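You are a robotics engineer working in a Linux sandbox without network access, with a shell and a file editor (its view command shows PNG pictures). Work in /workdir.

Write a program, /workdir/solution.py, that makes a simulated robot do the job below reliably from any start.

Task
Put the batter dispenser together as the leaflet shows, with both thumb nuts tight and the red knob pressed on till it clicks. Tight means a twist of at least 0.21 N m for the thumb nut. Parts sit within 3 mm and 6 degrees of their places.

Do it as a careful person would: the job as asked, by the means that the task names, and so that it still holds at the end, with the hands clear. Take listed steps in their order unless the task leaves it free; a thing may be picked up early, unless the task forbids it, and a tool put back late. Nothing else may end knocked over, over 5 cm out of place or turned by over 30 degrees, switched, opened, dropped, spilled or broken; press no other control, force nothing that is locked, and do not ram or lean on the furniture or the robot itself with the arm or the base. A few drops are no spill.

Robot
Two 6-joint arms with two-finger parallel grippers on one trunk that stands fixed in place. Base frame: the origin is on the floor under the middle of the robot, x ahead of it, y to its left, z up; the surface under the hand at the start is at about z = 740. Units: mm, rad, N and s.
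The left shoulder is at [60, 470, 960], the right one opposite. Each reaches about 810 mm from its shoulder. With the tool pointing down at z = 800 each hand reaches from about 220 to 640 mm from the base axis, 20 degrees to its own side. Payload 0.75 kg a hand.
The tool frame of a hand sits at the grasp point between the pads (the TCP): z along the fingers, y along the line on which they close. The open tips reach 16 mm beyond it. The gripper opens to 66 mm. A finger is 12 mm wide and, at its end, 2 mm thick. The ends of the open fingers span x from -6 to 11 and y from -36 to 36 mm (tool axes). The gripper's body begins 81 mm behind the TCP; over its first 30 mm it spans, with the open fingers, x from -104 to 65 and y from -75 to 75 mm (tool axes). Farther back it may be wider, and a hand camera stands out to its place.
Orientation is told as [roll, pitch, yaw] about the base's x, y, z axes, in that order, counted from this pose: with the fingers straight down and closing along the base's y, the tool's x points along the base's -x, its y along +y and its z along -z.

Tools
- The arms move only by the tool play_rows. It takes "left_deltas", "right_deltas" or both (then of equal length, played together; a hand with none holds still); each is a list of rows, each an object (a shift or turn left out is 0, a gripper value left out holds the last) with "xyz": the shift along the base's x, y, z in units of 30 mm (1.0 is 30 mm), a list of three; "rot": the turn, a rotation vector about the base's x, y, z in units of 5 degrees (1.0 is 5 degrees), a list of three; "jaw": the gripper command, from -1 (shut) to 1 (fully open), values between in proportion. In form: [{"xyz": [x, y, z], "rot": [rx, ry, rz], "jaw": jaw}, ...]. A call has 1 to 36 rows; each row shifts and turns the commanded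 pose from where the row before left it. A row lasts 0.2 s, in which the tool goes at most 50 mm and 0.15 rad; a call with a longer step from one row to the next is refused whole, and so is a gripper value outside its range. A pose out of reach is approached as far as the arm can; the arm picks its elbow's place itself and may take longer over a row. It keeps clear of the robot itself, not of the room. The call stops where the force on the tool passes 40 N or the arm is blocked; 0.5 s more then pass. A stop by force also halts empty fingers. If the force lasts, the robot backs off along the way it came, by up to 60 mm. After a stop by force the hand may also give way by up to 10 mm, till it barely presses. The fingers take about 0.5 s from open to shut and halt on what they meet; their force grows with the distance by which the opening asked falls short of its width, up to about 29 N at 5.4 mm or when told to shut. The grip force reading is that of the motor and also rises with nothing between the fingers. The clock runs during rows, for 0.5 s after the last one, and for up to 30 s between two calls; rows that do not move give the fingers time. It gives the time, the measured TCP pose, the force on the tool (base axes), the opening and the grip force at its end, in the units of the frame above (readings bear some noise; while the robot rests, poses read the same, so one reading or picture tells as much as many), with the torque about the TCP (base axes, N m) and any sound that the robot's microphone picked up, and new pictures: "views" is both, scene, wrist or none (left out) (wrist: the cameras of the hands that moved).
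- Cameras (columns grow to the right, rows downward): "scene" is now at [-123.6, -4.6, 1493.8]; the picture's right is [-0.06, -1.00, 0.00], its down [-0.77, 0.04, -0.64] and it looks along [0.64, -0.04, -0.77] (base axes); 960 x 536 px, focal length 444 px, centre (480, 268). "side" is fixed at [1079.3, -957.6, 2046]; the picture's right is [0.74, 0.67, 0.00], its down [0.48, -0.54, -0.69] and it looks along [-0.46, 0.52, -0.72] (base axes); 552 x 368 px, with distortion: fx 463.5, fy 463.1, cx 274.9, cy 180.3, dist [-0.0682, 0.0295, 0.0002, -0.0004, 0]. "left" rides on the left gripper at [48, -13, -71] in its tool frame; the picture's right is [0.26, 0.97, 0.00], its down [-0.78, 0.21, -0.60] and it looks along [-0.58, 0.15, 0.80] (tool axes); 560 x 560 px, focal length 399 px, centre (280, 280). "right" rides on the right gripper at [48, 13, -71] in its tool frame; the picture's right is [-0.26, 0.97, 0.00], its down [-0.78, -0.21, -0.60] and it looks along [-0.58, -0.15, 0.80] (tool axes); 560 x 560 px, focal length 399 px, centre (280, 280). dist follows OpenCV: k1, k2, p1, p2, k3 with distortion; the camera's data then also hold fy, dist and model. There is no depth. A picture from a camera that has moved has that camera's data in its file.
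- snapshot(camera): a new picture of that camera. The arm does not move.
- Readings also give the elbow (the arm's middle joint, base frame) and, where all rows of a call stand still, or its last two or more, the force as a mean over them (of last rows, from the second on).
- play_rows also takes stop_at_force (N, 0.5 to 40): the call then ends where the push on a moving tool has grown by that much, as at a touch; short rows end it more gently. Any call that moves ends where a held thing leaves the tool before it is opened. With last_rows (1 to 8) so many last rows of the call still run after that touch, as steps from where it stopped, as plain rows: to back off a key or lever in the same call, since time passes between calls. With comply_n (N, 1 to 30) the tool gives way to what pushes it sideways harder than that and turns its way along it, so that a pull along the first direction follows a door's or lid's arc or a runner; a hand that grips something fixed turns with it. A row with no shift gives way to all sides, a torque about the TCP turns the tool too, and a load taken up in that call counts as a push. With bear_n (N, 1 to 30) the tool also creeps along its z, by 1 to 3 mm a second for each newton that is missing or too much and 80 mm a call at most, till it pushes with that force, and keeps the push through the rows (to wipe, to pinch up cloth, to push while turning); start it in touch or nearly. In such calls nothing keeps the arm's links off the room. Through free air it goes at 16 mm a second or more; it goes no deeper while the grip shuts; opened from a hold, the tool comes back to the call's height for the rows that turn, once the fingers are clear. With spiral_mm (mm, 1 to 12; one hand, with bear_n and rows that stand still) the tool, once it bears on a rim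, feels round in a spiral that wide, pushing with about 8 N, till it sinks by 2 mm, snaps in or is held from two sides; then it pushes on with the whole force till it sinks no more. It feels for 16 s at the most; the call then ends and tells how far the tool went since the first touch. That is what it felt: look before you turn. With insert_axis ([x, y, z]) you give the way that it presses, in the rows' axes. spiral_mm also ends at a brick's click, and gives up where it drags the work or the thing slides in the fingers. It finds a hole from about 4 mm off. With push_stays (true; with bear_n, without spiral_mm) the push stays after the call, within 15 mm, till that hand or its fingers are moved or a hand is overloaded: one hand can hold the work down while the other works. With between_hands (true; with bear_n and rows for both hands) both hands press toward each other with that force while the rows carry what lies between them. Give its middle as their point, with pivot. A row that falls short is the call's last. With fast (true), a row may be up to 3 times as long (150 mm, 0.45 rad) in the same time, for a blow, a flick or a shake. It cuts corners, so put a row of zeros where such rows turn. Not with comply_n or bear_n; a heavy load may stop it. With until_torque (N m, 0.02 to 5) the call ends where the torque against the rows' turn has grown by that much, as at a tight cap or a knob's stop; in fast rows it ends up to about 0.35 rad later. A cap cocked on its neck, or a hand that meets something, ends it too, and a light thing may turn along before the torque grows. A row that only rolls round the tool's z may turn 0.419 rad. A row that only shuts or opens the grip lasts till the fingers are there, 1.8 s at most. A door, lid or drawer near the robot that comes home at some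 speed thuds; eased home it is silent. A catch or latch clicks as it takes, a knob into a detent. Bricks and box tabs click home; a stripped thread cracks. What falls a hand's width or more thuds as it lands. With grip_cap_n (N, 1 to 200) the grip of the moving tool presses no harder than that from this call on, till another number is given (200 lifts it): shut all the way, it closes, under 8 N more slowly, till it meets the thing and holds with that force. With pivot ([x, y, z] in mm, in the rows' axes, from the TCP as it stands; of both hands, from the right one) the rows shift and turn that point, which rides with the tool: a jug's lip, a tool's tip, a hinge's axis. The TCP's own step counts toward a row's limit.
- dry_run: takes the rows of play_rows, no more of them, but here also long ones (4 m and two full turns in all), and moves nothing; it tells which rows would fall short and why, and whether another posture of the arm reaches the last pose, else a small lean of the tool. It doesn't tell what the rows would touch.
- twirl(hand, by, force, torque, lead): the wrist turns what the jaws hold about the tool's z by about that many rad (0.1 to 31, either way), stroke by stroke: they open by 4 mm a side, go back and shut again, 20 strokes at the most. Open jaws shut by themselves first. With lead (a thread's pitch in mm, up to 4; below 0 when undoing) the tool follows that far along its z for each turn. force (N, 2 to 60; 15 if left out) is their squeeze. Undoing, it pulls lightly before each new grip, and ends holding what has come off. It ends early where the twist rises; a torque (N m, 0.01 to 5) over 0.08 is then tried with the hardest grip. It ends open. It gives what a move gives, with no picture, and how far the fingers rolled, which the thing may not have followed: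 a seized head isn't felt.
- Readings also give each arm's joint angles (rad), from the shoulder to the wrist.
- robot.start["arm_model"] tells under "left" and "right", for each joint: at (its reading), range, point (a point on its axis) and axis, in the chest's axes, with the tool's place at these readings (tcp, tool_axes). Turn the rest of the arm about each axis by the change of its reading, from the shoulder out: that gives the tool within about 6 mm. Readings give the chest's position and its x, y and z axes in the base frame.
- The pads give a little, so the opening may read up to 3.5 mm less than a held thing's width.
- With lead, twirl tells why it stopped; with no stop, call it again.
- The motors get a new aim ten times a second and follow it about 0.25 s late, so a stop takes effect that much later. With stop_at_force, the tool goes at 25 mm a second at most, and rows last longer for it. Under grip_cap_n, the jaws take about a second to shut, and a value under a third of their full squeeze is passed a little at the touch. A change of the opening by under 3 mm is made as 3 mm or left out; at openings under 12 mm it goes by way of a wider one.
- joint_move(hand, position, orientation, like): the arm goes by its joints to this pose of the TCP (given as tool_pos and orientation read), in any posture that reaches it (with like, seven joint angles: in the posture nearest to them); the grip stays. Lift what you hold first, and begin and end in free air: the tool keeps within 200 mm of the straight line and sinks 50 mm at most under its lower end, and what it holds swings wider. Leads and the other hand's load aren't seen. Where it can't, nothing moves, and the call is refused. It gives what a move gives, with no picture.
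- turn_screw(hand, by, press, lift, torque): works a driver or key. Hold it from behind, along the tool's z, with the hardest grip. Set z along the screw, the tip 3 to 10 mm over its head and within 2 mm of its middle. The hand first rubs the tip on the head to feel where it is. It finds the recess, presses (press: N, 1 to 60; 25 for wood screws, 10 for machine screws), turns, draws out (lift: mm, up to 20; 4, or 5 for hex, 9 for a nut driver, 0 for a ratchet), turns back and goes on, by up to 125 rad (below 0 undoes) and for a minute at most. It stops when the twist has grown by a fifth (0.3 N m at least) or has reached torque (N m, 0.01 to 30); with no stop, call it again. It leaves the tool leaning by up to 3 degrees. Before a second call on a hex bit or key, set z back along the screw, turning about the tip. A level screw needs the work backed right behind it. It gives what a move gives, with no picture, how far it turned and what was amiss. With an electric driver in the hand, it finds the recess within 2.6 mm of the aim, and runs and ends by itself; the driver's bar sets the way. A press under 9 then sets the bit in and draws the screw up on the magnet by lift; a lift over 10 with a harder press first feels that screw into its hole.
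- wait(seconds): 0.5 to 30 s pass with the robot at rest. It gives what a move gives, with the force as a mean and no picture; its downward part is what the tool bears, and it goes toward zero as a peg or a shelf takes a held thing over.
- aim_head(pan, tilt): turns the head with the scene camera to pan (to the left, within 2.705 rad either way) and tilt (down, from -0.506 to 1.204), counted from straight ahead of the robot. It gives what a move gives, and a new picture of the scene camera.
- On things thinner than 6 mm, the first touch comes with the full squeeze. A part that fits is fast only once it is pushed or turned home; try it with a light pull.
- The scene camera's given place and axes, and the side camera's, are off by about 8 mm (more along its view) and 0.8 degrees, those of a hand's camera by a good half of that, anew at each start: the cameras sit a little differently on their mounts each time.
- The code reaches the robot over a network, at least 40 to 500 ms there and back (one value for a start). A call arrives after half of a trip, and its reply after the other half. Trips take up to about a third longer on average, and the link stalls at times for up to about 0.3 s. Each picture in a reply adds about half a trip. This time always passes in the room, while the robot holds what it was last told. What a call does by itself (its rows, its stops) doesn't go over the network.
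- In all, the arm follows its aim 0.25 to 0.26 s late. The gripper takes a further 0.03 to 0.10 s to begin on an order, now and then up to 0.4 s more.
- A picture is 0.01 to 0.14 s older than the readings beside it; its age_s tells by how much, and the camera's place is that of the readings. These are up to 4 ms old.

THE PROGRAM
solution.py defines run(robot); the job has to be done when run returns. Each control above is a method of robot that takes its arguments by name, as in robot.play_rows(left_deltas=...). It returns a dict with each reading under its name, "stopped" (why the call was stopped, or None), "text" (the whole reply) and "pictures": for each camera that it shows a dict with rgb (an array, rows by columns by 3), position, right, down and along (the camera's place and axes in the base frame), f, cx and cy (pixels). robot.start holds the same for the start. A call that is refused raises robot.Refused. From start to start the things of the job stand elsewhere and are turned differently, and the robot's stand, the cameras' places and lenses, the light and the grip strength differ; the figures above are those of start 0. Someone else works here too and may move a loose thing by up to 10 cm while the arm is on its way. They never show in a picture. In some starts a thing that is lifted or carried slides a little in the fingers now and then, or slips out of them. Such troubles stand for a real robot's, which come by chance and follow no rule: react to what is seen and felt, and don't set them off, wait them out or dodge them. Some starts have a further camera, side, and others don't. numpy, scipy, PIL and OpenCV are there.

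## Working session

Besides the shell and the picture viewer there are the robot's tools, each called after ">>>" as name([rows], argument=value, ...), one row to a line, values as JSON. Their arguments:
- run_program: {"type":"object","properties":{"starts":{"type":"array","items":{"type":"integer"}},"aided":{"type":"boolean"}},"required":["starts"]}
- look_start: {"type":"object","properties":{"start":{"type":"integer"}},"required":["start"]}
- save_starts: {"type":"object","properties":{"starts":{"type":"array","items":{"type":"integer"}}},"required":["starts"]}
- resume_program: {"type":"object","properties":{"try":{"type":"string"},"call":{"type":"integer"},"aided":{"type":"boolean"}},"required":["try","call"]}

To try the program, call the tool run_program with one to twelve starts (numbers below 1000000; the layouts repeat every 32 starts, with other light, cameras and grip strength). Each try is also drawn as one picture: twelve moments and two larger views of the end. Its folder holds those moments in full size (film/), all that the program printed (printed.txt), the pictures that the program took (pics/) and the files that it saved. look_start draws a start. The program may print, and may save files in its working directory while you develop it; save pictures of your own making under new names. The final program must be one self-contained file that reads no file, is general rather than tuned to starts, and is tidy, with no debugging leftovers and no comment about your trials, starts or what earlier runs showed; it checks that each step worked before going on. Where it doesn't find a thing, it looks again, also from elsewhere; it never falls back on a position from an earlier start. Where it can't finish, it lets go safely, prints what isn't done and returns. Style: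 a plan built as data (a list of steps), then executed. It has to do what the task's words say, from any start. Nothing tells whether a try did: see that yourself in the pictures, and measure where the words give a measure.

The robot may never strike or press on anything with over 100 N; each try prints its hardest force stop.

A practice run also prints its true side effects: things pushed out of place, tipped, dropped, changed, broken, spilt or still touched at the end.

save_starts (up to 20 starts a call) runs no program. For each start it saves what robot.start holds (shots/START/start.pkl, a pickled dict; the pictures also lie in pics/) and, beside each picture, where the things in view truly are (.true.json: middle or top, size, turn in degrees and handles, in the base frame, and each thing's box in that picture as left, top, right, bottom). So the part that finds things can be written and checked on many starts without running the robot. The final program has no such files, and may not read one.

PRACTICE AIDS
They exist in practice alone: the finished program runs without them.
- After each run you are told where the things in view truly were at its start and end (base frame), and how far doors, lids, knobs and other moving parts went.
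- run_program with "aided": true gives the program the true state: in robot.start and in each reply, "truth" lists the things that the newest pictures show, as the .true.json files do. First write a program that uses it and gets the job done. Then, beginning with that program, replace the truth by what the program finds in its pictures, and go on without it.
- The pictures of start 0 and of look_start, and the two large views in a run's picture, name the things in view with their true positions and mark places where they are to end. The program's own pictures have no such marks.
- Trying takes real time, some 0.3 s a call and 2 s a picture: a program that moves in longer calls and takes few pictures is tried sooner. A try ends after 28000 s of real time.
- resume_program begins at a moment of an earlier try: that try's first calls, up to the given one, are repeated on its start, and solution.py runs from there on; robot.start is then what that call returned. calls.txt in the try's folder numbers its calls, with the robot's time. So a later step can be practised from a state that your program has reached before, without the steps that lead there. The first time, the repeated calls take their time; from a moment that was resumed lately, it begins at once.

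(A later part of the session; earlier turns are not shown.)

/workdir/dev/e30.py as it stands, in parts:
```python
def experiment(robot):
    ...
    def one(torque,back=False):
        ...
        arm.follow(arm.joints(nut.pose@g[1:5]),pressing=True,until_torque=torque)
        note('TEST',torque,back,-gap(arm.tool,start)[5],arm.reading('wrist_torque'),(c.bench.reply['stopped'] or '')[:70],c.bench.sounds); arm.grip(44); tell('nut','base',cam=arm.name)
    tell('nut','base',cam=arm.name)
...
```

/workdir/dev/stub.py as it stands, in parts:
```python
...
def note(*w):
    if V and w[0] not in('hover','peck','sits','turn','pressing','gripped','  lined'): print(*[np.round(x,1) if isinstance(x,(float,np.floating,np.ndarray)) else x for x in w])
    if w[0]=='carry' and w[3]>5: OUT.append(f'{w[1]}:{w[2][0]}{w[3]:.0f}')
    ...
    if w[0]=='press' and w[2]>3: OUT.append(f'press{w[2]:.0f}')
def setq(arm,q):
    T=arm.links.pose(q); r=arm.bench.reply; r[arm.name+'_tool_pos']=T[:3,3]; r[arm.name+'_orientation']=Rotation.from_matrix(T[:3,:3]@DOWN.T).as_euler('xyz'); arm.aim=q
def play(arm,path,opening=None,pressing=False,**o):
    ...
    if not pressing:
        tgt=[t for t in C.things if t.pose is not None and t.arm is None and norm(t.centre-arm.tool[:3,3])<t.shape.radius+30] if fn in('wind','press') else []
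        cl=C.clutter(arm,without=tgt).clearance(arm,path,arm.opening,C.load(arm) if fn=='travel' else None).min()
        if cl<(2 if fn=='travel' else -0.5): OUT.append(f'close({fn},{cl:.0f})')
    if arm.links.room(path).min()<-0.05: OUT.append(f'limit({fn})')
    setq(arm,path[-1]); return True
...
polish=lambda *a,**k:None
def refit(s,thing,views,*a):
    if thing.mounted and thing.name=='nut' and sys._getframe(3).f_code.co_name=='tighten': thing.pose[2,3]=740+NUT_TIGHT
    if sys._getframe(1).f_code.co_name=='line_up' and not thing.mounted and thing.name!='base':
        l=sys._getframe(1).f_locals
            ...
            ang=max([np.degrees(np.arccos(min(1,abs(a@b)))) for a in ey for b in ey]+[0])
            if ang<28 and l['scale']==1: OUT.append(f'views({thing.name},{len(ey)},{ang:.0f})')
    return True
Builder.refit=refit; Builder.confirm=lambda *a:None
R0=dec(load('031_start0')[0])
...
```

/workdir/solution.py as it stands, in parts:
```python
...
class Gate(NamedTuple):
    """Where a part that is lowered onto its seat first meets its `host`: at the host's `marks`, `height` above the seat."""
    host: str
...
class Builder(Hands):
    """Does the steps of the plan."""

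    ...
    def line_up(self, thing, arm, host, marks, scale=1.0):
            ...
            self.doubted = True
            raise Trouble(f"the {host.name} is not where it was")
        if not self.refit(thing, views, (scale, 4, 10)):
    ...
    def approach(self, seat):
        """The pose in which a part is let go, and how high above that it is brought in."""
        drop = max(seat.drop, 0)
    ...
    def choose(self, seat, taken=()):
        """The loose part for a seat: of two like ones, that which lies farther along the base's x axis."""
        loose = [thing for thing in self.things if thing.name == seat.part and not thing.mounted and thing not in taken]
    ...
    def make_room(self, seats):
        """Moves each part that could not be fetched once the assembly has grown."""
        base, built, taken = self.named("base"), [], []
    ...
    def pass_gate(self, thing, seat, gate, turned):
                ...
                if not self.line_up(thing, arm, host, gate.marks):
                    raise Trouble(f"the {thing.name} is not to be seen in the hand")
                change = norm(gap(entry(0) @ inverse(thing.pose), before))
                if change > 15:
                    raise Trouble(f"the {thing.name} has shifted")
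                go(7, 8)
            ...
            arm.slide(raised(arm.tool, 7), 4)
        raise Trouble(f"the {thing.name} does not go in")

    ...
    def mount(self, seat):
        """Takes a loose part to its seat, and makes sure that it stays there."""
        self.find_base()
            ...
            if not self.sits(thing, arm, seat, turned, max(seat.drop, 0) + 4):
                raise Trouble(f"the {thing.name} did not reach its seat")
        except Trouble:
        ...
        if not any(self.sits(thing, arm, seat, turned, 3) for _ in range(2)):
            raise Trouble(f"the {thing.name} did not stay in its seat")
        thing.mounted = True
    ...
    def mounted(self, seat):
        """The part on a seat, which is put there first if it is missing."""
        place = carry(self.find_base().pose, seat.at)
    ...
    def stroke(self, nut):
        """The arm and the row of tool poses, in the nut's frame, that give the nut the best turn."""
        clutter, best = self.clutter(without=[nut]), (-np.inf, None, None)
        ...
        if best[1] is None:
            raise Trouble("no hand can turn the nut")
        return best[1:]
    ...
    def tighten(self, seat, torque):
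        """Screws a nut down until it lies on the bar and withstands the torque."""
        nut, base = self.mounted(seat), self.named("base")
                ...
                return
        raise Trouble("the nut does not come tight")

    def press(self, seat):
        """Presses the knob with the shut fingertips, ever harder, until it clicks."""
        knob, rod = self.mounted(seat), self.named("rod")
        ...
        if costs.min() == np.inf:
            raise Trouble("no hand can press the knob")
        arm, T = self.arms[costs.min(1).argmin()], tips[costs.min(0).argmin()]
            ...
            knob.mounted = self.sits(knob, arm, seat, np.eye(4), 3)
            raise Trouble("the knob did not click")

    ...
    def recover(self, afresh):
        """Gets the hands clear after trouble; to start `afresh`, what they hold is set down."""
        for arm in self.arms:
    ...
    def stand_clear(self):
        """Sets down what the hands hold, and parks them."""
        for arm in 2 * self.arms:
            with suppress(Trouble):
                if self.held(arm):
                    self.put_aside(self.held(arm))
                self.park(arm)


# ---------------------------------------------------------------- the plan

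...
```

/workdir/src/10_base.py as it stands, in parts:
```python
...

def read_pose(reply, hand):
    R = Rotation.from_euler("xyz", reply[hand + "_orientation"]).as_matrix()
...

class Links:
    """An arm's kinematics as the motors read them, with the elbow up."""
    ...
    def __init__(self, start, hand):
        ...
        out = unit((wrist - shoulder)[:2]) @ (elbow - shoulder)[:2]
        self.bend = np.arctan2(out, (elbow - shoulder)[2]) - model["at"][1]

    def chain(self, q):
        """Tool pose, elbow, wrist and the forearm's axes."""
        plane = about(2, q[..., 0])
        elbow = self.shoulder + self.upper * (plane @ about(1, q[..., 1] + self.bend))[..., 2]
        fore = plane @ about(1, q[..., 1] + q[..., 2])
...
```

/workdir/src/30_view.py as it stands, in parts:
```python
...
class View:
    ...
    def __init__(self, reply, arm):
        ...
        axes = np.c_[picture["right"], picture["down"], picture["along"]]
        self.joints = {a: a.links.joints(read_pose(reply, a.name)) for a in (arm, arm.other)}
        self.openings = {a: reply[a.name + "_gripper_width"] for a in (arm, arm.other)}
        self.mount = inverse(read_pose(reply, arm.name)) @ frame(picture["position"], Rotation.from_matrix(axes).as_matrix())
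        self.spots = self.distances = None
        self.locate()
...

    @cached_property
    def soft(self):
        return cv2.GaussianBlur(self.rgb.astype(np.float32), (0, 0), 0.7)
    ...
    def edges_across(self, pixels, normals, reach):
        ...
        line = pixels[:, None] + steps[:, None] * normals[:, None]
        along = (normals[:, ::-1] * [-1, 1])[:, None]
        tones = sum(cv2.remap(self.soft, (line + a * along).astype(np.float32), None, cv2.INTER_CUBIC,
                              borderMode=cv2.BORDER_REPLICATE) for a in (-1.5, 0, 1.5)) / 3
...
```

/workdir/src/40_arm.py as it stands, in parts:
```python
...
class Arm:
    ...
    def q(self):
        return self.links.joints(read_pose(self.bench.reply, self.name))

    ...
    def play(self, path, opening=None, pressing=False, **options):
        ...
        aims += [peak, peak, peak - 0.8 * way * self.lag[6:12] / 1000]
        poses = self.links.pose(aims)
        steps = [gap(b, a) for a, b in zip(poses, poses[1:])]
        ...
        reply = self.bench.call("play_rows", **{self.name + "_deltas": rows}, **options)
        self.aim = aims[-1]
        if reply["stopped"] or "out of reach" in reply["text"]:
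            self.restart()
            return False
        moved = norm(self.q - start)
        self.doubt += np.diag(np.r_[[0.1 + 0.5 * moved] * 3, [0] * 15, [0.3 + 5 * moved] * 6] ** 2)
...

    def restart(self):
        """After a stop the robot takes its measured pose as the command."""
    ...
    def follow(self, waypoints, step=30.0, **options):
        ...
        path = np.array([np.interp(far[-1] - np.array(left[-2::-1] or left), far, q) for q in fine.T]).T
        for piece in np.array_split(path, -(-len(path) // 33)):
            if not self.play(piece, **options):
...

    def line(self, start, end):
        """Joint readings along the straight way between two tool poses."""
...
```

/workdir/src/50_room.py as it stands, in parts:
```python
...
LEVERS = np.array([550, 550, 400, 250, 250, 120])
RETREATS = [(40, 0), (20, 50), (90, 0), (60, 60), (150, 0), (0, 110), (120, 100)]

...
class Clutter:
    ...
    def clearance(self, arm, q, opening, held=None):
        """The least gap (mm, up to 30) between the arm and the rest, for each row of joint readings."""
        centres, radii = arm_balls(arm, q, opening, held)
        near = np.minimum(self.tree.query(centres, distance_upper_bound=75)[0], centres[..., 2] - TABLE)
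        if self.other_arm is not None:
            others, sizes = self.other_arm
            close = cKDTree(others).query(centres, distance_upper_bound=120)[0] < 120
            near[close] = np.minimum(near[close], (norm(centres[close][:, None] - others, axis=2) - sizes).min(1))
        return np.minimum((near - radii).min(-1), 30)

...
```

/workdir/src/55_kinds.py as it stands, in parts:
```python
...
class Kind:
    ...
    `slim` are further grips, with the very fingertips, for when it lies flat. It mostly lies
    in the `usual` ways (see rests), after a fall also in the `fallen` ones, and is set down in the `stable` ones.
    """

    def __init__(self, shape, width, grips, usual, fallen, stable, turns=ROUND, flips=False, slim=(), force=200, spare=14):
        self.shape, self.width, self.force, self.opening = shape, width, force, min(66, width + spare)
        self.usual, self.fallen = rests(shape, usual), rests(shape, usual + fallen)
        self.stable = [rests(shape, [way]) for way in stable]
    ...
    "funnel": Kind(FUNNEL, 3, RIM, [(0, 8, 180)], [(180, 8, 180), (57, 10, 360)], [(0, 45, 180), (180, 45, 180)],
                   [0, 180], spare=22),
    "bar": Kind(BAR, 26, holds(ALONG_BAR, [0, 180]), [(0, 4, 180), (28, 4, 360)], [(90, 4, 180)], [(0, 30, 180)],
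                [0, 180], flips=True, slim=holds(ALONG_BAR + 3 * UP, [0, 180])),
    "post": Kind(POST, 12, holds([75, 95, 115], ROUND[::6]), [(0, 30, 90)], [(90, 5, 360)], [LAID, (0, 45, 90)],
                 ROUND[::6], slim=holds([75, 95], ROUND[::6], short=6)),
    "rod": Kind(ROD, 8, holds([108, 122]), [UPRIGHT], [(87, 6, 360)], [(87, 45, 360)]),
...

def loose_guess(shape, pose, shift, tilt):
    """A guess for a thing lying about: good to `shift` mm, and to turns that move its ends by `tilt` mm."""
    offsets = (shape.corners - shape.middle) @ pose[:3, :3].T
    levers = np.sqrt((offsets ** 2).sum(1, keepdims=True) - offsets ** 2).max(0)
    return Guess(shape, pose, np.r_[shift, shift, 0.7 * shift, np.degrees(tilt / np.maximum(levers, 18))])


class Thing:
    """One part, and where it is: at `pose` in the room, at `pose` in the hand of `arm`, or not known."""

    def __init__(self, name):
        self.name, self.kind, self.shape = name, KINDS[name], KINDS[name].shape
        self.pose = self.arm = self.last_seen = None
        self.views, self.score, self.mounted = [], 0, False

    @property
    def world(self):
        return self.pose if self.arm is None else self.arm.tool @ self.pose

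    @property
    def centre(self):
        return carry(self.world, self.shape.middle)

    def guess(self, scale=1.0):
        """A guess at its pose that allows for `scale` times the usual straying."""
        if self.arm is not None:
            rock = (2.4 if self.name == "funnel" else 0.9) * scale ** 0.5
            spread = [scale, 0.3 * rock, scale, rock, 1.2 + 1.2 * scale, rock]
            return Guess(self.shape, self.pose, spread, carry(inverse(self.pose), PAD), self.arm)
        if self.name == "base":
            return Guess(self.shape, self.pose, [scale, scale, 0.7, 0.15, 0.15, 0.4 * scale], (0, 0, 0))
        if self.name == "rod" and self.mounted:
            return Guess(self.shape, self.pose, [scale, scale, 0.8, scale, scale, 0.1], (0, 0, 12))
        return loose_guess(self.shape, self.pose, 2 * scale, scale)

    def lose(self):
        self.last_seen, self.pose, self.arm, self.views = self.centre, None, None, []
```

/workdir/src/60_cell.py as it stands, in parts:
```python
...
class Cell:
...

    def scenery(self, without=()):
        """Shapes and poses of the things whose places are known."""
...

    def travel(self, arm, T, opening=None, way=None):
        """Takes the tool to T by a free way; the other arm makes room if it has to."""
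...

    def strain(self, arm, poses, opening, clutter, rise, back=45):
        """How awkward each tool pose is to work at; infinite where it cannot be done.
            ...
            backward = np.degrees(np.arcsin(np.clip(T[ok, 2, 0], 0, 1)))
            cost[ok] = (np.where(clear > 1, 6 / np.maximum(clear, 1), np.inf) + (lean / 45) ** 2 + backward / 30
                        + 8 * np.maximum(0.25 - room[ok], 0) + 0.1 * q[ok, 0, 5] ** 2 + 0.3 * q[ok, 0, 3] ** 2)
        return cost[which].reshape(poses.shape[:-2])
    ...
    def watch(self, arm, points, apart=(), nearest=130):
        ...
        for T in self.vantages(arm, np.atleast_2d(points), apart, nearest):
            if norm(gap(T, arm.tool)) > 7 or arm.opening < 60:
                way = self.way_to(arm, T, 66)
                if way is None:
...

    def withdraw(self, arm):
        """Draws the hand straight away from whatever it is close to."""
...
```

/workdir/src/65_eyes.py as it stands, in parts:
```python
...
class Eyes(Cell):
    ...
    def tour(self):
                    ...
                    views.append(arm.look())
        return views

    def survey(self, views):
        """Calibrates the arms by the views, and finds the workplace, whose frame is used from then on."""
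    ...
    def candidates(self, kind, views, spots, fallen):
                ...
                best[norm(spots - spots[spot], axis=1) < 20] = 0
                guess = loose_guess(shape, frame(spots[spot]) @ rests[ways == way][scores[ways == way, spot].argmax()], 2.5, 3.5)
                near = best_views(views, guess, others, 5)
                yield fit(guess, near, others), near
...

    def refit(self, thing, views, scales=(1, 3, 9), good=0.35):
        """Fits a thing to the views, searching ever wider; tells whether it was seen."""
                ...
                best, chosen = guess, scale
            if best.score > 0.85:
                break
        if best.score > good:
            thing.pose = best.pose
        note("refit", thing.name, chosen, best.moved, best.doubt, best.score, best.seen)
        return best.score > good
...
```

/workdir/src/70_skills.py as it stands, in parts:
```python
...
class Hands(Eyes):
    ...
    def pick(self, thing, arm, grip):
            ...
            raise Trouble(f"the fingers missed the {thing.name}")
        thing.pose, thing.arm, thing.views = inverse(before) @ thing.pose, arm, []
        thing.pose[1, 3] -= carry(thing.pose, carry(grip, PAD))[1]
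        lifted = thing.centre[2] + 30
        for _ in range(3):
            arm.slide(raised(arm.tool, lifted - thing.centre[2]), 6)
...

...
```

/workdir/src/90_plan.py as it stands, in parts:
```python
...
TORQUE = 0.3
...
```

```bash
cd /workdir; python3 tmp/j.py 032_start30 779-812 left | cut -c1-130; echo;  python3 tmp/j.py 032_start30 994-1045 left | cut -c1-130; echo; python3 tmp/j.py 032_start1 240-250 right| cut -c1-130;  python3 tmp/j.py 032_start1 240-250 left| cut -c1-130
```

```text
780  6 moved [    1    17    -9   -16     2] peak lag [    0    -5    -5     4    -8] [    1    -2    -6] None
781  6 moved [    0     7     5    -5    -5] peak lag [   -5    -7     7    -2   -12] [    0     0    -6] None
782  8 moved [    0     7     7   -33   -12] peak lag [   -3    -4    10     8    -9] [    1    -1    -4] None
783  6 moved [    0    -3    -7    12     3] peak lag [   -3   -43    -5    17    -4] [    1    -0     4] None
787  6 moved [    0    -9     0    50    14] peak lag [   -3   -41    -8    11    -2] [   -2     3     0] None
788  5 moved [    0     0     9   -17    -2] peak lag [   -3    -6    -2    10    -2] [   -1    -0    -2] None
789  9 moved [   -1     9     0   -19    -7] peak lag [   -2    -4     5    11   -10] [    1    -1    -4] None
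790  6 moved [    0    -7    -7    14     7] peak lag [   -2   -39   -10    16    -4] [   -0    -0     6] None
793  5 moved [    0    -2    -2     0     2] peak lag [   -2   -41     5    20    -5] [   -0    -0     2] None
794  5 moved [    0     0     9     3    -3] peak lag [   -2    -6     0     2   -10] [   -1     1    -4] None
795  5 moved [    0     0     0    -9    -4] peak lag [   -2    -6    -4     8    -7] [    1    -1     1] None
796  9 moved [    0     9     7   -33    -7] peak lag [   -2    -5     2    21    -9] [   -0    -1    -5] None
797  6 moved [    0    -5    -9    16     5] peak lag [   -2   -43    -8    18    -4] [    1    -0     5] None
800  5 moved [    3    -7     0    23    11] peak lag [   -0   -41    -3    20    -6] [   -0     3     2] None
801  5 moved [    0     2     4     0    -5] peak lag [   -2    -8     0     5    -9] [    0     1    -3] None
802  9 moved [    0     3    12   -32   -13] peak lag [   -2    -1    -0    13    -6] [    0    -0    -3] None
803  6 moved [    0   -10    -3    19     7] peak lag [   -2   -38   -14    17    -4] [   -1     1     6] None
807  6 moved [   -9    -2   -19    64     4] peak lag [   -5   -23   -16    20    -2] [   -2    -2     2] None
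808  5 moved [    0     3     2    -7    -4] peak lag [   -3    -3    -3    11    -6] [    0    -0    -2] None
809  5 moved [    0     0     0    -3     0] peak lag [   -3    -2   -15    17    -1] [   -0    -0     0] None
810  5 moved [    0     6    -5     3     4] peak lag [   -3    -6   -11    19    -5] [   -0    -0    -2] None
811  9 moved [    0     7    12   -14   -11] peak lag [   -3    -4    -1     5    -9] [    0     1    -8] None
812  5 moved [   -1     3    -2    -5    -1] peak lag [    3    -3   -14    10    -7] [   -0    -1    -1] None

994  6 moved [   -2    -9    54    32   -49] peak lag [   -2   -27   -23   -14    24] [   -2     2   -10] None
995  5 moved [    0     5   -13    -6    14] peak lag [    0     3   -22   -15    12] [    0    -0     0] None
996  5 moved [    0    -1     6     4    -8] peak lag [    0   -28   -11    -9    11] [   -0    -0    -1] None
997  9 moved [    0     3    15    16   -27] peak lag [    0     6   -11   -15    17] [    0    -1    -4] None
998  6 moved [    0    -3    -8    -7    11] peak lag [    0   -32   -25   -20    20] [   -0    -0     4] None
1002  6 moved [    0    -2   -12   -17    33] peak lag [    0   -18   -32   -17    17] [   -1     2     2] None
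1003  5 moved [    0     0     7     3    -8] peak lag [    0     6   -23    -9    11] [   -0     0    -2] None
1004  5 moved [    0     0    -5    -3    -2] peak lag [    0     8   -32    -9    15] [    0    -1     2] None
1005  5 moved [    0     3     0     9    -5] peak lag [    0     6   -28   -15    18] [    1    -0    -1] None
1006  4 moved [    0     0     0    -4     0] peak lag [   -2    -7   -28   -19    24] [   -0    -0    -0] None
1007  9 moved [    0     6     5    16   -14] peak lag [   -0     7   -14   -17    15] [    1    -0    -4] None
1008  6 moved [    0    -2   -19   -16    15] peak lag [   -0   -30   -22   -10    20] [   -0    -2     7] None
1011  5 moved [    2    -9    12   -16    13] peak lag [    2   -27   -21   -13    16] [   -1     4    -1] None
1012  5 moved [    0     4     0     7    -9] peak lag [   -0     3   -15    -6    11] [    1    -1    -1] None
1013  9 moved [    0     3    16    16   -26] peak lag [   -0     8   -16   -10    15] [    0    -0    -5] None
1014  6 moved [    0    -5     1    -3     0] peak lag [   -0   -30   -37   -20    31] [   -0    -0     3] None
1017  6 moved [    0    -2   -14   -14    28] peak lag [    4   -29   -33   -20    21] [   -0     1     3] None
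1018  5 moved [    1     0    11     7   -13] peak lag [    3     5   -26   -15    20] [    1     1    -3] None
1019  9 moved [   -1     2    10    15   -15] peak lag [    2    10   -23   -20    16] [    0    -0    -3] None
1020  6 moved [    0    -7   -17   -17    17] peak lag [    2   -25   -30   -10    22] [   -0    -1     9] None
1023  5 moved [   -4     0    -4    -5    19] peak lag [   -1     8   -35   -19    18] [   -3     1    -1] None
1024  6 moved [    0     3     7     0   -15] peak lag [    1    10   -27   -16    19] [   -0    -1    -3] None
1025  5 moved [    0     4   -10     3     3] peak lag [    1     8   -31   -19    22] [    1    -1     1] None
1026  5 moved [    0     0     2     0     4] peak lag [    1    -5   -21   -19    16] [   -0     1    -1] None
1027  5 moved [    0     0     0    -7    -2] peak lag [    1    -5   -19    -9    15] [   -1    -1     0] None
1028 10 moved [    0     5    14    25   -21] peak lag [    1     9   -19   -19    16] [    1     0    -6] None
1029  6 moved [    0    -2   -18    -7    24] peak lag [    1   -29   -28   -21    15] [    1     0     6] None
1032  5 moved [    2    -1    -7    -7     9] peak lag [    5   -16   -34   -33    20] [    1     1     2] None
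1033  5 moved [    2     0     5   -18    -9] peak lag [    4    10   -25   -14    17] [   -1    -1    -2] None
1034  5 moved [    0     5    -3     9     4] peak lag [   -2     7   -34   -13    17] [    1     1    -2] None
1035  5 moved [    0     0     0    -2    -2] peak lag [    0    -5   -30   -14    14] [   -0    -0     0] None
1036  9 moved [    0     3    10    18   -21] peak lag [    0    11   -19   -19    14] [    1    -1    -3] None
1037  6 moved [    0    -5    -7   -16    11] peak lag [    0   -26   -37   -14    23] [   -1    -0     5] None
1040  5 moved [    0    -9     6    -4    17] peak lag [   -3   -26   -24   -16    14] [   -1     3     1] None
1041  5 moved [   -2     2     7     7   -16] peak lag [   -1     6   -22    -9    14] [   -1    -2    -2] None
1042  4 moved [    0     0     3     4    -5] peak lag [    5   -26   -22   -16    18] [    0    -0    -1] None
1043  9 moved [    0     4    16    21   -16] peak lag [    3     9   -26   -24    16] [    1     1    -7] None
1044  5 moved [    2     8   -12    -7     7] peak lag [    1     7   -33   -25    15] [    1    -0    -1] None

246 21 moved [  601   841  -503   342  -906] peak lag [    6     5    -6   -52   -11] [  113   389   -67] None
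240  3 moved [    0     0     0     0    -2] peak lag [   -7    -7    -3    21    -8] [    0    -0     0] None
241 10 moved [    0   -40   -30     0    79] peak lag [   -7   -28    -9    21   -10] [   -2     1    27] None
243 17 moved [ -312  -438    23  -295   462] peak lag [  -12   -22    -2    16    -5] [ -190  -108   191] None
244 14 moved [  -84   658  -613   299  -106] peak lag [  -12    -1   -11    20   -12] [  142  -100  -132] None
248  6 moved [  -12     5    13     7   -18] peak lag [   -8    -2    -4    21   -15] [   -3    -4    -7] None
249  5 moved [    0     0     1     2    -7] peak lag [   -2   -14     5    17   -21] [    1    -1    -0] None
250  5 moved [    1     0     2     0    -1] peak lag [   -2   -14     7    17   -23] [    0     1    -1] None
```

```bash
cd /workdir; cp -r src tmp/src_032; cat > tmp/x1.py <<'E'
exec(open('/workdir/tmp/ed.py').read())
# joint readings
sub('10','''        self.bend = np.arctan2(out, (elbow - shoulder)[2]) - model["at"][1]
''','''        self.bend = np.arctan2(out, (elbow - shoulder)[2]) - model["at"][1]
        self.key, self.signs = hand + "_joint angles", np.where([1, 0, 0, 1, 0, 1], np.sign(model["axis"][0][2]), 1)

    def read(self, reply):
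        return self.signs * np.delete(reply[self.key], 2)
''')
between('10','def read_pose','class Links','')
sub('30','{a: a.links.joints(read_pose(reply, a.name)) for a in (arm, arm.other)}','{a: a.links.read(reply) for a in (arm, arm.other)}')
sub('30','''        self.mount = inverse(read_pose(reply, arm.name)) @ frame(picture["position"], Rotation.from_matrix(axes).as_matrix())
''','''        camera = frame(picture["position"], Rotation.from_matrix(axes).as_matrix())
        self.mount = inverse(arm.links.pose(self.joints[arm])) @ camera
''')
sub('40','return self.links.joints(read_pose(self.bench.reply, self.name))','return self.links.read(self.bench.reply)')
sub('30','''    @cached_property
    def soft''','''    @property
    def soft''')
sub('30','''        tones = sum(cv2.remap(self.soft, (line''','''        tones = sum(cv2.remap(soft, (line''')
sub('30','''        along = (normals[:, ::-1] * [-1, 1])[:, None]
''','''        along, soft = (normals[:, ::-1] * [-1, 1])[:, None], self.soft
''')
between('20','''    @cached_property
    def radius_flat''','''    @cached_property
    def corners''','')
# rows
between('40','''        poses = self.links.pose(aims)''','''        moved = norm''','''        self.aim = aims[-1]
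        if not self.send(self.links.pose(aims), opening, options):
            self.restart()
            return False
''')
sub('40','''    def restart(self):''','''    def send(self, poses, opening, options):
        """Commands the moves from each pose to the next, a row each where that will do; tells whether all were made."""
        rows = []
        for a, b in zip(poses, poses[1:]):
            step = gap(b, a) / np.repeat([30, 5], 3)
            count = int(max(norm(step[:3]), norm(step[3:])) / 1.6) + 1
            rows += [{"xyz": list(step[:3] / count), "rot": list(step[3:] / count)} for _ in range(count)]
        if opening is not None:
            rows[0]["jaw"] = opening / 33 - 1
        for first in range(0, len(rows), 36):
            reply = self.bench.call("play_rows", **{self.name + "_deltas": rows[first:first + 36]}, **options)
            if reply["stopped"] or "out of reach" in reply["text"]:
                return False
        return True

    def restart(self):''')
between('40','''        for piece in np.array_split''','''    def line(''','''        return self.play(path, **options)

''')
sub('50','''        centres, radii = arm_balls(arm, q, opening, held)
        near =''','''        if len(q) > 200:
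            return np.concatenate([self.clearance(arm, part, opening, held) for part in np.array_split(q, len(q) // 100)])
        centres, radii = arm_balls(arm, q, opening, held)
        near =''')
sub('50','''            others, sizes = self.other_arm
            close = cKDTree(others).query(centres, distance_upper_bound=120)[0] < 120
''','''            others, sizes = self.other_arm
            sizes = sizes + GUARD * (sizes > 20)
            close = cKDTree(others).query(centres, distance_upper_bound=135)[0] < 135
''')
sub('50','RETREATS =','GUARD = 14  # the robot itself keeps its arms about this far apart\nRETREATS =')
# kinds
sub('55','''in the `usual` ways (see rests), after a fall also in the `fallen` ones, and is set down in the `stable` ones.
''','''in the `usual` ways (see rests), after a fall also in the `fallen` ones, and is set down in the `stable` ones.
    Between the pads it may sit askew by about `rock` degrees.
''')
sub('55','''slim=(), force=200, spare=14):
        self.shape, self.width, self.force, self.opening = shape, width, force, min(66, width + spare)
''','''slim=(), force=200, spare=14, rock=1.0):
        self.shape, self.width, self.force, self.rock, self.opening = shape, width, force, rock, min(66, width + spare)
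''')
sub('55','[0, 180], spare=22),','[0, 180], spare=22, rock=2.6),')
sub('55','slim=holds(ALONG_BAR + 3 * UP, [0, 180])),','slim=holds(ALONG_BAR + 3 * UP, [0, 180]), spare=10),')
sub('55','ROUND[::6], short=6)),','ROUND[::6], short=6), rock=0.6),')
between('55','class Thing:',None,'''class Thing:
    """One part, and where it is: at `pose` in the room, at `pose` in the hand of `arm`, or not known.

    It was taken with `grip`, or found lying in `views`, or is mounted on its `host`.
    """

    def __init__(self, name):
        self.name, self.kind, self.shape = name, KINDS[name], KINDS[name].shape
        self.pose = self.arm = self.grip = self.host = self.last_seen = None
        self.views, self.score = [], 0

    @property
    def world(self):
        return self.pose if self.arm is None else self.arm.tool @ self.pose

    @property
    def centre(self):
        return carry(self.world, self.kind.shape.middle)

    def guess(self, scale=1.0):
        """A guess at its pose that allows for `scale` times the usual straying."""
        if self.arm is not None:
            return self.held_guess(scale)
        if self.name == "base":
            return Guess(self.shape, self.pose, [scale, scale, 0.7, 0.15, 0.15, 0.4 * scale], (0, 0, 0))
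        if self.name == "rod" and self.host:
            return Guess(self.shape, self.pose, [scale, scale, 0.8, scale, scale, 0.1], (0, 0, 12))
        return loose_guess(self.shape, self.pose, 2 * scale, scale, 1.5 if self.views or self.host else 1.5 * scale)

    def held_guess(self, scale):
        """It can slide and swivel between the pads, but these keep it centred and square."""
        rock, gripped = self.kind.rock * scale ** 0.5, self.pose @ self.grip
        spread = [scale, 0.7 * rock, scale, rock, 1.2 + 1.2 * scale, rock]
        guess = Guess(self.shape, self.pose, spread, carry(inverse(self.pose), PAD), self.arm)
        squaring = np.degrees(np.cross(gripped[:3, 1], [0, 1, 0]))
        guess.first = guess.nudged(self.pose, np.r_[0, -carry(gripped, PAD)[1], 0, squaring])
        return guess

    def lose(self):
        self.last_seen, self.pose, self.arm, self.host, self.views = self.centre, None, None, None, []
''')
sub('55','''def loose_guess(shape, pose, shift, tilt):
    """A guess for a thing lying about: good to `shift` mm, and to turns that move its ends by `tilt` mm."""''','''def loose_guess(shape, pose, shift, tilt, rise):
    """A guess for a thing lying about: good to `shift` mm, `rise` mm in height, and turns that move its ends by `tilt` mm."""''')
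sub('55','np.r_[shift, shift, 0.7 * shift,','np.r_[shift, shift, rise,')
sub('65','''                guess = loose_guess(shape, frame(spots[spot]) @ rests[ways == way][scores[ways == way, spot].argmax()], 2.5, 3.5)
''','''                rest = rests[ways == way][scores[ways == way, spot].argmax()]
                guess = loose_guess(shape, frame(spots[spot]) @ rest, 2.5, 3.5, 1.8)
''')
# cell
sub('60','''    def scenery(self''','''    def put(self, thing, pose):
        """Gives a thing a new pose; what is mounted on it goes along."""
        for rider in self.things:
            if rider.host is thing:
                self.put(rider, pose @ inverse(thing.pose) @ rider.pose)
        thing.pose = pose

    def scenery(self''')
sub('60','''np.where(clear > 1, 6 / np.maximum(clear, 1), np.inf)''','''np.where(clear > -1, 6 / np.maximum(clear, 1) + 3 * np.maximum(1 - clear, 0), np.inf)
                       ''')
sub('60','''                        + (lean / 45) ** 2 + backward / 30
                        + 8 * np.maximum(0.25 - room[ok], 0) + 0.1''','''                        + (lean / 45) ** 2 + backward / 30 + 8 * np.maximum(0.25 - room[ok], 0)
                        + 0.1''')
between('60','''            if norm(gap(T, arm.tool)) > 7''','''    def withdraw''','''            with suppress(Trouble):
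                if norm(gap(T, arm.tool)) > 7 or arm.opening < 60:
                    self.travel(arm, T, 66, alone=True)
                return [arm.look()]
        return []

''')
between('60','''    def travel(''','''    def strain''','''    def travel(self, arm, T, opening=None, alone=False):
        """Takes the tool to T by a free way; unless it is to move `alone`, the other arm makes room if it has to."""
        way = self.way_to(arm, T, opening)
        if way is None and not alone:
            self.park(arm.other)
            way = self.way_to(arm, T, opening)
        if way is None:
            raise Trouble(f"the {arm.name} arm has no free way")
        for stop in way:
            if not arm.follow([stop], opening=opening):
                note("STOPPED", arm.name, self.bench.reply["stopped"])
                raise Trouble(f"the {arm.name} arm was stopped on its way")

    def park(self, arm):
        """Takes an arm to its resting place, if it can get there."""
        if norm(gap(arm.tool, arm.rest)[:3]) > 30:
            with suppress(Trouble):
                self.travel(arm, arm.rest, alone=True)

''')
between('65','''                way = self.way_to(arm, T, 66)''','''        return views

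    def survey''','''                with suppress(Trouble):
                    self.travel(arm, T, 66, alone=True)
                    views.append(arm.look())
''')
sub('65','''            if best.score > 0.85:
                break
        if best.score > good:
            thing.pose = best.pose
''','''            if best.score > 0.85 - 0.05 * scale:
                break
        if best.score > good:
            self.put(thing, best.pose)
''')
sub('65','def refit(self, thing, views, scales=(1, 3, 9), good=0.35):','def refit(self, thing, views, scales=(1, 4, 10), good=0.35):')
# skills
sub('70','''        thing.pose, thing.arm, thing.views = inverse(before) @ thing.pose, arm, []
        thing.pose[1, 3] -= carry(thing.pose, carry(grip, PAD))[1]
        lifted = thing.centre[2] + 30
        for _ in range(3):
''','''        rises, others = np.arange(20, 130, 5), self.clutter(without=[thing]).tree
        free = others.query(carry(thing.pose, thing.shape.corners) + rises[:, None, None] * UP)[0].min(1) > 6
        lifted = thing.centre[2] + rises[free.argmax()] + 10
        thing.pose, thing.arm, thing.grip, thing.views = inverse(before) @ thing.pose, arm, grip, []
        thing.pose = thing.guess().first
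        for _ in range(3):
''')
sub('70','''        self.let_go(thing)
        self.confirm(thing, arm.look())
''','''        self.let_go(thing)
        self.inspect(thing)
        self.locate(thing)
''')
E
python3 tmp/x1.py; cat > src/80_build.py <<'E'


# ---------------------------------------------------------------- putting parts together

ROD_TIP, ROD_SEAT, SPRING_TOP = (0, 0, 134), (0, 0, 56), (0, 0, 29.5)
STUDS = [(SPAN, 0, 177), (-SPAN, 0, 177)]
NUT_TIGHT, KNOB_TOP = 166.8, (0, 0, 147)
SNUG = 0.14  # N m; a nut that runs freely takes less


class Gate(NamedTuple):
    """Where a part that is lowered onto its seat first meets its `host`: at the host's `marks`, `height` above the seat."""
    host: str
    height: float
    marks: list


class Seat(NamedTuple):
    """A part's place in the base's frame, the gates on its way down, and the `host` that then bears it.

    It is aimed to `within` mm, let go `drop` above its place, and may then sink by `sinks`.
    """
    part: str
    at: tuple
    gates: list
    host: str = "base"
    drop: float = 0.0
    within: float = 0.7
    sinks: float = 0.0

    @property
    def home(self):
        return next(gate for gate in self.gates if gate.host == self.host)


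class Builder(Hands):
    """Does the steps of the plan."""

    def named(self, name):
        return next(thing for thing in self.things if thing.name == name)

    def line_up(self, thing, arm, gate, scale=1.0):
        """Looks at a part and a gate with both hands and fits the two to each other; tells whether the part was seen."""
        host = self.named(gate.host)
        marks, views = carry(host.pose, gate.marks), [arm.look()]
        for mark in sorted(marks, key=lambda mark: norm(mark - arm.other.tool[:3, 3])):
            near = mark + 8 * unit(views[0].eye - mark)
            eyes = [views[0].eye] if views[0].sees(near[None], self.scenery(), 20)[0] else []
            for _ in range(2 - len(eyes) if len(marks) == 1 else 1):
                views += self.watch(arm.other, mark, eyes)
                eyes.append(views[-1].eye)
        if not self.refit(host, views, (1, 4, 11) if host.name == "base" else (1, 4), 0.42):
            self.doubted = True
            raise Trouble(f"the {host.name} is not where it was")
        if not self.refit(thing, views, (scale, 4, 10)):
            return False
        guesses = [host.guess(), thing.guess()]
        polish(guesses, views, self.screens(thing, host), marks, reaches=(4, 3, 2, 2))
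        self.put(host, guesses[0].pose)
        self.put(thing, guesses[1].pose)
        note("  lined", guesses[0].moved, guesses[1].moved, guesses[1].doubt)
        return True

    def find_base(self):
        """Finds the base anew if it has been missed."""
        base = self.named("base")
        if self.doubted and not self.refit(base, self.look_round(base.centre, 230), (2, 6, 14), 0.5):
            self.put(base, self.search_base(base))
        for rod in (thing for thing in self.things if self.doubted and thing.name == "rod" and thing.host):
            self.put(rod, base.pose @ frame(ROD_SEAT))
        self.doubted = False
        return base

    def search_base(self, base):
        """The pose of a base that has been moved, sought from above all that may stand on it."""
        things, fixtures, bare = self.things, self.fixtures, Thing("base")
        top = max(carry(thing.pose, thing.shape.skin)[:, 2].max() for thing in things if thing is base or thing.host)
        self.things = [thing for thing in things if thing is not base and not thing.host]
        self.fixtures = np.vstack([fixtures, grid(*[np.arange(-180, 181, 15)] * 2, [0]) + [*base.centre[:2], top]])
        try:
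            if not self.seek(bare, base.centre, 130, 300):
                raise Trouble("the base is nowhere to be seen")
        finally:
            self.things, self.fixtures = things, fixtures
        return max(bare.pose @ base.kind.turns, key=lambda pose: pose[:, 0] @ base.pose[:, 0])

    def target(self, seat, gate, turned):
        """Where the part is to end: on the base's seat, or wherever the loose thing that it goes over stands."""
        T = self.named("base").pose @ frame(seat.at) @ turned
        if gate.host != "base":
            T[:2, 3] = carry(self.named(gate.host).pose, gate.marks[0])[:2]
        return T

    def approach(self, seat):
        """The pose in which a part is let go, and how high above that it is brought in."""
        return self.named("base").pose @ frame(seat.at + seat.drop * UP), seat.gates[0].height + 16 - seat.drop

    def choose(self, seat, taken=()):
        """The loose part for a seat: of two like ones, that which lies farther along the base's x axis."""
        loose = [thing for thing in self.things if thing.name == seat.part and not thing.host and thing not in taken]
        for thing in loose:
            self.locate(thing)
        return max(loose, key=lambda thing: (thing.arm is not None, thing.centre @ self.named("base").pose[:3, 0]))

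    def make_room(self, seats):
        """Moves each part that could not be fetched once the assembly has grown."""
        base, built, taken = self.named("base"), [], []
        base.pose = max(base.pose @ base.kind.turns, key=lambda pose: pose[:2, 0] @ [0.6, 0.8])
        for seat in seats:
            thing, (end, rise) = self.choose(seat, taken), self.approach(seat)
            if thing.arm:
                self.put_aside(thing)
            now, then = (self.best_carry(thing, thing.pose, end, rise, self.clutter(without=taken + [thing], more=more))[0]
                         for more in ([], built))
            note("room", thing.name, now, then)
            if thing.shape.radius < 40 and then > max(now + 3, 7) or then > now + 20:
                self.relay(thing, end, rise, built, then)
            built.append((thing.shape, base.pose @ frame(seat.at)))
            taken.append(thing)

    def scrub(self, thing, pose):
        """Rubs the held part round in a small spiral, and to and fro, while pressing it toward `pose`."""
        twist = min(3, 60 / norm(thing.shape.skin[:, :2], axis=1).max())
        path = [nudge(pose, np.r_[spin(angle) @ [min(0.5 + angle / 350, 2), 0, 0], 0, 0, twist * np.sin(angle / 25)])
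                for angle in range(0, 900, 30)]
        thing.arm.play(thing.arm.joints(np.array(path + [pose]) @ inverse(thing.pose)), pressing=True)

    def pass_gate(self, thing, seat, gate, turned):
        """Aims the held part at a gate and lowers it through, trying again a little aside where it catches."""
        arm = thing.arm

        def entry(height):
            return frame(offset + (gate.height + height) * UP) @ self.target(seat, gate, turned)

        def sinks(depth, needed):
            arm.slide(entry(-depth) @ inverse(thing.pose), 1.5, pressing=True)
            note("peck", gap(thing.world, entry(0)), arm.reading("force"))
            if gap(entry(0), thing.world)[2] < needed:
                self.scrub(thing, entry(1 - depth))
                note("scrub", gap(thing.world, entry(0)), arm.reading("force"))
            return gap(entry(0), thing.world)[2] >= needed

        for attempt in range(8):
            offset = spin(137.5 * attempt) @ [0.65 * max(attempt - 1, 0) ** 0.5, 0, 0]
            for _ in range(3):
                before = entry(0) @ inverse(thing.pose)
                self.feel(thing)
                if not self.line_up(thing, arm, gate):
                    raise Trouble(f"the {thing.name} is not to be seen in the hand")
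                change = norm(gap(entry(0) @ inverse(thing.pose), before))
                if change > 15:
                    raise Trouble(f"the {thing.name} has shifted")
                arm.slide(entry(7) @ inverse(thing.pose), 8)
                if change < 4:
                    break
            arm.slide(entry(3) @ inverse(thing.pose), 8)
            arm.settle(entry(3) @ inverse(thing.pose), seat.within, 3)
            note("hover", gap(thing.world, entry(0)))
            if sinks(5, 1.5) and (gate.height < 6 or sinks(9, 4.2)):
                return
            arm.slide(raised(arm.tool, 7), 4)
        raise Trouble(f"the {thing.name} does not go in")

    def sits(self, thing, arm, seat, turned, above, aside=4):
        """Looks whether a part is on its seat, or at most `above` over it and `aside` beside it."""
        seen = self.line_up(thing, arm, seat.home, 1.7)
        off = gap(thing.world, self.target(seat, seat.home, turned))
        note("sits", thing.name, seen, off)
        return seen and norm(off[:2]) < aside and -seat.sinks - 4 < off[2] < above and tilt_of(turned @ inverse(thing.world)) < 14

    def lower(self, thing, seat, turned):
        """Takes the held part down through its gates; it is lifted out again if it does not get to its seat."""
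        arm, first = thing.arm, seat.gates[0]
        try:
            for gate in seat.gates:
                self.pass_gate(thing, seat, gate, turned)
            for _ in range(2):
                end = raised(self.target(seat, seat.gates[-1], turned), seat.drop or -2)
                arm.slide(end @ inverse(thing.pose), 2.5, pressing=True)
                if gap(thing.world, end)[2] > 6:
                    self.scrub(thing, raised(end, gap(thing.world, end)[2] - 4))
                    continue
                self.feel(thing)
                if self.sits(thing, arm, seat, turned, 3 * seat.drop + 4, 6):
                    return
            raise Trouble(f"the {thing.name} did not reach its seat")
        except Trouble:
            if thing.arm:
                height = gap(thing.world, self.target(seat, first, turned))[2]
                self.park(arm.other)
                arm.slide(raised(arm.tool, max(first.height + 14 - height, 5)), 5)
            raise

    def mount(self, seat):
        """Takes a loose part to its seat, and makes sure that it stays there."""
        base = self.find_base()
        thing, (end, rise), first = self.choose(seat), self.approach(seat), seat.gates[0]
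        turned, arm = inverse(end) @ self.fetch(thing, end, rise), thing.arm
        self.travel(arm, raised(self.target(seat, first, turned), first.height + 12) @ inverse(thing.pose))
        self.lower(thing, seat, turned)
        self.let_go(thing)
        thing.pose = self.target(seat, seat.home, np.eye(4))
        if not any(self.sits(thing, arm, seat, np.eye(4), 3) for _ in range(2)):
            self.doubted = True
            raise Trouble(f"the {thing.name} did not stay in its seat")
        thing.host = self.named(seat.host)
        if thing.host is base and thing.name not in ("rod", "nut"):
            base.shape = base.shape.plus(thing.shape, seat.at)
            self.things.remove(thing)

    def mounted(self, seat):
        """The part on a seat, which is put there first if it is missing."""
        place = carry(self.find_base().pose, seat.at)
        for thing in self.things:
            if thing.name == seat.part and thing.host and norm(thing.pose[:3, 3] - place) < 50:
                return thing
        self.mount(seat)
        return self.mounted(seat)

    def stroke(self, nut):
        """The arm and the row of tool poses, in the nut's frame, that give the nut the best turn."""
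        clutter, best = self.clutter(without=[nut]), (-np.inf, None, None)
        leans, headings = np.arange(0, 51, 10), np.arange(360, -180, -15)
        grips = holds([12], headings, leans).reshape(len(headings), len(leans), 4, 4).swapaxes(0, 1)
        for arm in self.arms:
            for row, costs in zip(grips, self.strain(arm, nut.pose @ grips, 44, clutter, 10, 30)):
                for start, count in product(range(24), range(4, 12)):
                    merit = min(count, 9) / 2 - costs[start:start + count].max()
                    best = max(best, (merit, arm, row[start:start + count]), key=lambda choice: choice[0])
        if best[1] is None:
            raise Trouble("no hand can turn the nut")
        return best[1:]

    def nut_height(self, nut):
        """How far a nut still is from lying on the bar."""
        return inverse(nut.host.pose)[2] @ nut.pose[:, 3] - NUT_TIGHT

    def twist(self, nut, arm, grips, torque, step):
        """Grips a nut, turns it along the grips and lets go; gives the turns made, and whether the torque ended them."""
        arm.slide(nut.pose @ grips[0], 8)
        arm.settle(nut.pose @ grips[0], 1.2, 2)
        width, start = arm.grip(0), arm.tool
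        if abs(width - nut.kind.width) > 3.5:
            arm.grip(44)
            self.withdraw(arm)
            self.doubted = True
            if width < 10 and not self.refit(nut, self.look_round(nut.centre, 130), good=0.45):
                nut.lose()
            raise Trouble("the fingers missed the nut")
        lead = min((len(grips) - 1) / 24, self.nut_height(nut))
        arm.follow(arm.joints(raised(nut.pose, -lead) @ grips[1:]), step, pressing=True, until_torque=torque)
        turns, stopped = -gap(arm.tool, start)[5] / 360, self.bench.reply["stopped"] or ""
        note("turn", width, turns * 360, torque, arm.reading("wrist_torque"), stopped[:60])
        nut.pose = raised(nut.pose, -min(turns, self.nut_height(nut)))
        arm.grip(44)
        arm.follow(arm.joints(nut.pose @ grips[:max(1, int(24 * turns))][::-1]))
        return turns, "torque" in stopped or "left the tool" in stopped

    def wind(self, nut, arm, grips, torque):
        """Runs a nut down for a few turns, and pulls it up whenever it resists; tells whether it is tight.

        It is tight once it withstands the torque twice, or once the fingers' hardest grip keeps slipping on it.
        """
        turned = stiff = withstood = 0
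        while turned < 3.4 or stiff:
            turns, stopped = self.twist(nut, arm, grips, SNUG, 30)
            turned, stiff = turned + max(turns, 0.1), stiff + 1 if stopped else 0
            withstood = withstood + self.twist(nut, arm, grips[:3], torque, 8)[1] if stopped else 0
            if withstood == 2 or stiff == 4:
                return True
        return False

    def tighten(self, seat, torque):
        """Screws a nut down until it lies on the bar and withstands the torque."""
        nut, base = self.mounted(seat), self.named("base")
        for _ in range(4):
            nut.pose = base.pose @ frame([*seat.at[:2], np.clip(NUT_TIGHT + self.nut_height(nut), NUT_TIGHT, seat.at[2])])
            arm, grips = self.stroke(nut)
            note("stroke", arm.name, len(grips), np.degrees(np.arccos(-grips[0, 2, 2])))
            self.park(arm.other)
            self.travel(arm, nut.pose @ grips[0] @ frame([0, 0, -30]), 44)
            tight = self.wind(nut, arm, grips, torque)
            self.withdraw(arm)
            if not self.sits(nut, arm, seat, np.eye(4), 3):
                self.doubted = True
                raise Trouble("the nut is not to be seen on its stud")
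            if tight and self.nut_height(nut) < 1.6:
                return
        raise Trouble("the nut does not come tight")

    def press(self, seat):
        """Presses the knob with the shut fingertips, ever harder, until it clicks."""
        knob, rod = self.mounted(seat), self.named("rod")
        tips = np.array([frame(carry(rod.pose, KNOB_TOP), pointing(heading, lean)) @ frame([-4 - min(0.3 * lean, 3), 0, -16])
                         for heading in ROUND for lean in (0, 10, 20, 30, 40)])
        costs = np.array([self.strain(arm, tips, 0, self.clutter(without=[knob]), 15, 20) for arm in self.arms])
        if costs.min() == np.inf:
            raise Trouble("no hand can press the knob")
        arm, T = self.arms[costs.min(1).argmin()], tips[costs.min(0).argmin()]
        note("press", arm.name, costs.min(), np.degrees(np.arccos(-T[2, 2])))
        self.park(arm.other)
        self.travel(arm, raised(T, 18), 0)
        arm.slide(raised(T, 5), 5)
        arm.settle(raised(T, 5), 1)
        aim, unloaded = T, arm.reading("force")[2]
        while not self.clicked() and arm.reading("force")[2] - unloaded < 36 and gap(T, arm.tool)[2] < 12 and gap(T, aim)[2] < 90:
            drift = gap(T, arm.tool) * [1, 1, 0, 1, 1, 1]
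            aim = raised(nudge(aim, 0.8 * drift), -4)
            note("pressing", gap(arm.tool, T), gap(aim, T), arm.reading("force"))
            if not arm.play(arm.line(nudge(aim, np.r_[0, 0, 2, 0, 0, 0]), aim), pressing=True):
                break
        arm.play(arm.line(arm.place(arm.aim), raised(T, 18)), pressing=True)
        if not self.clicked():
            arm.grip(66)
            if not self.sits(knob, arm, seat, np.eye(4), 3):
                knob.lose()
            raise Trouble("the knob did not click")

    def clicked(self):
        return any(word in sound for sound in self.bench.sounds for word in ("snap", "click"))

    def recover(self, afresh):
        """Gets the hands clear after trouble; to start `afresh`, what they hold is set down."""
        for arm in self.arms:
            if not self.held(arm) and norm(gap(arm.tool, arm.rest)[:3]) > 30:
                self.withdraw(arm)
                self.park(arm)
        for thing in [thing for thing in self.things if thing.arm]:
            self.feel(thing)
            if afresh:
                self.put_aside(thing)

    def stand_clear(self):
        """Sets down what the hands hold, and parks them."""
        for arm in 2 * self.arms:
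            with suppress(Trouble):
                if self.held(arm):
                    self.put_aside(self.held(arm))
            self.park(arm)
E
python3 - <<'E'
exec(open('/workdir/tmp/ed.py').read())
sub('90','[Gate("rod", 61.7, [ROD_TIP])], drop=6)','[Gate("rod", 61.7, [ROD_TIP])], "rod", drop=6)')
sub('90','[Gate("rod", 61.7, [ROD_TIP])], drop=6, within=1.2)','[Gate("rod", 61.7, [ROD_TIP]), Gate("spring", 29.5, [SPRING_TOP])], "rod", drop=6)')
sub('90','[Gate("rod", 4, [ROD_TIP])], sinks=7)','[Gate("rod", 4, [ROD_TIP])], "rod", sinks=7)')
sub('90','TORQUE = 0.3','TORQUE = 0.25')
f='/workdir/dev/stub.py'
sub(f,"T=arm.links.pose(q); r=arm.bench.reply; r[arm.name+'_tool_pos']=T[:3,3]; r[arm.name+'_orientation']=Rotation.from_matrix(T[:3,:3]@DOWN.T).as_euler('xyz'); arm.aim=q","arm.bench.reply[arm.links.key]=np.insert(q*arm.links.signs,2,0); arm.aim=q")
sub(f,"if thing.mounted and thing.name=='nut'","if thing.host and thing.name=='nut'")
sub(f,"not thing.mounted and","not thing.host and")
sub(f,"def refit(s,thing,views,*a):","def refit(s,thing,views,*a,**k):")
sub(f,"Builder.confirm=lambda *a:None","Builder.confirm=Builder.inspect=lambda *a:None")
sub(f,"fn in('wind','press')","fn in('twist','press')")
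sub(f,"OUT.append(f'close({fn},{cl:.0f})')","OUT.append(f'close({who()},{cl:.0f})')")
sub(f,"OUT.append(f'limit({fn})')","OUT.append(f'limit({who()},{arm.links.room(path).min():.2f},{arm.links.room(path).argmin()}/{len(path)})')")
sub(f,"def setq","def who():\n    import traceback\n    return label[-12:]+':'+'>'.join(f.name for f in traceback.extract_stack()[-7:-3])\ndef setq")
sub(f,"if ang<28 and l['scale']==1:","if ang<25 and l['scale']==1 and (len(l['marks'])==1 or not ey):")
E
grep -n "read_pose\|mounted\b" src/*.py dev/o.py dev/tail.py tmp/see.py | grep -v "def mounted"; (python3 dev/stub.py 0 3 > tmp/st_a.txt 2>&1 &) ; python3 dev/stub.py 18 2; cat tmp/st_a.txt
```

```text
src/55_kinds.py:83:    It was taken with `grip`, or found lying in `views`, or is mounted on its `host`.
src/60_cell.py:24:        """Gives a thing a new pose; what is mounted on it goes along."""
src/80_build.py:218:        return self.mounted(seat)
src/80_build.py:275:        nut, base = self.mounted(seat), self.named("base")
src/80_build.py:293:        knob, rod = self.mounted(seat), self.named("rod")
18 | 77s | views(rod,2,0) | close(n the funnel:sits>line_up>watch>travel,-26) | bar:l11
2 | 60s | cup:l5 | views(post,2,0) | spring:r9 | stroke5
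0 | 59s | spring:r10 | bar:linf | !!lay the bar over the rod and the studs: the bar cannot be reached
3 | 68s | post:r11 | views(rod,2,0) | close(n the funnel:sits>line_up>watch>travel,-7)
```

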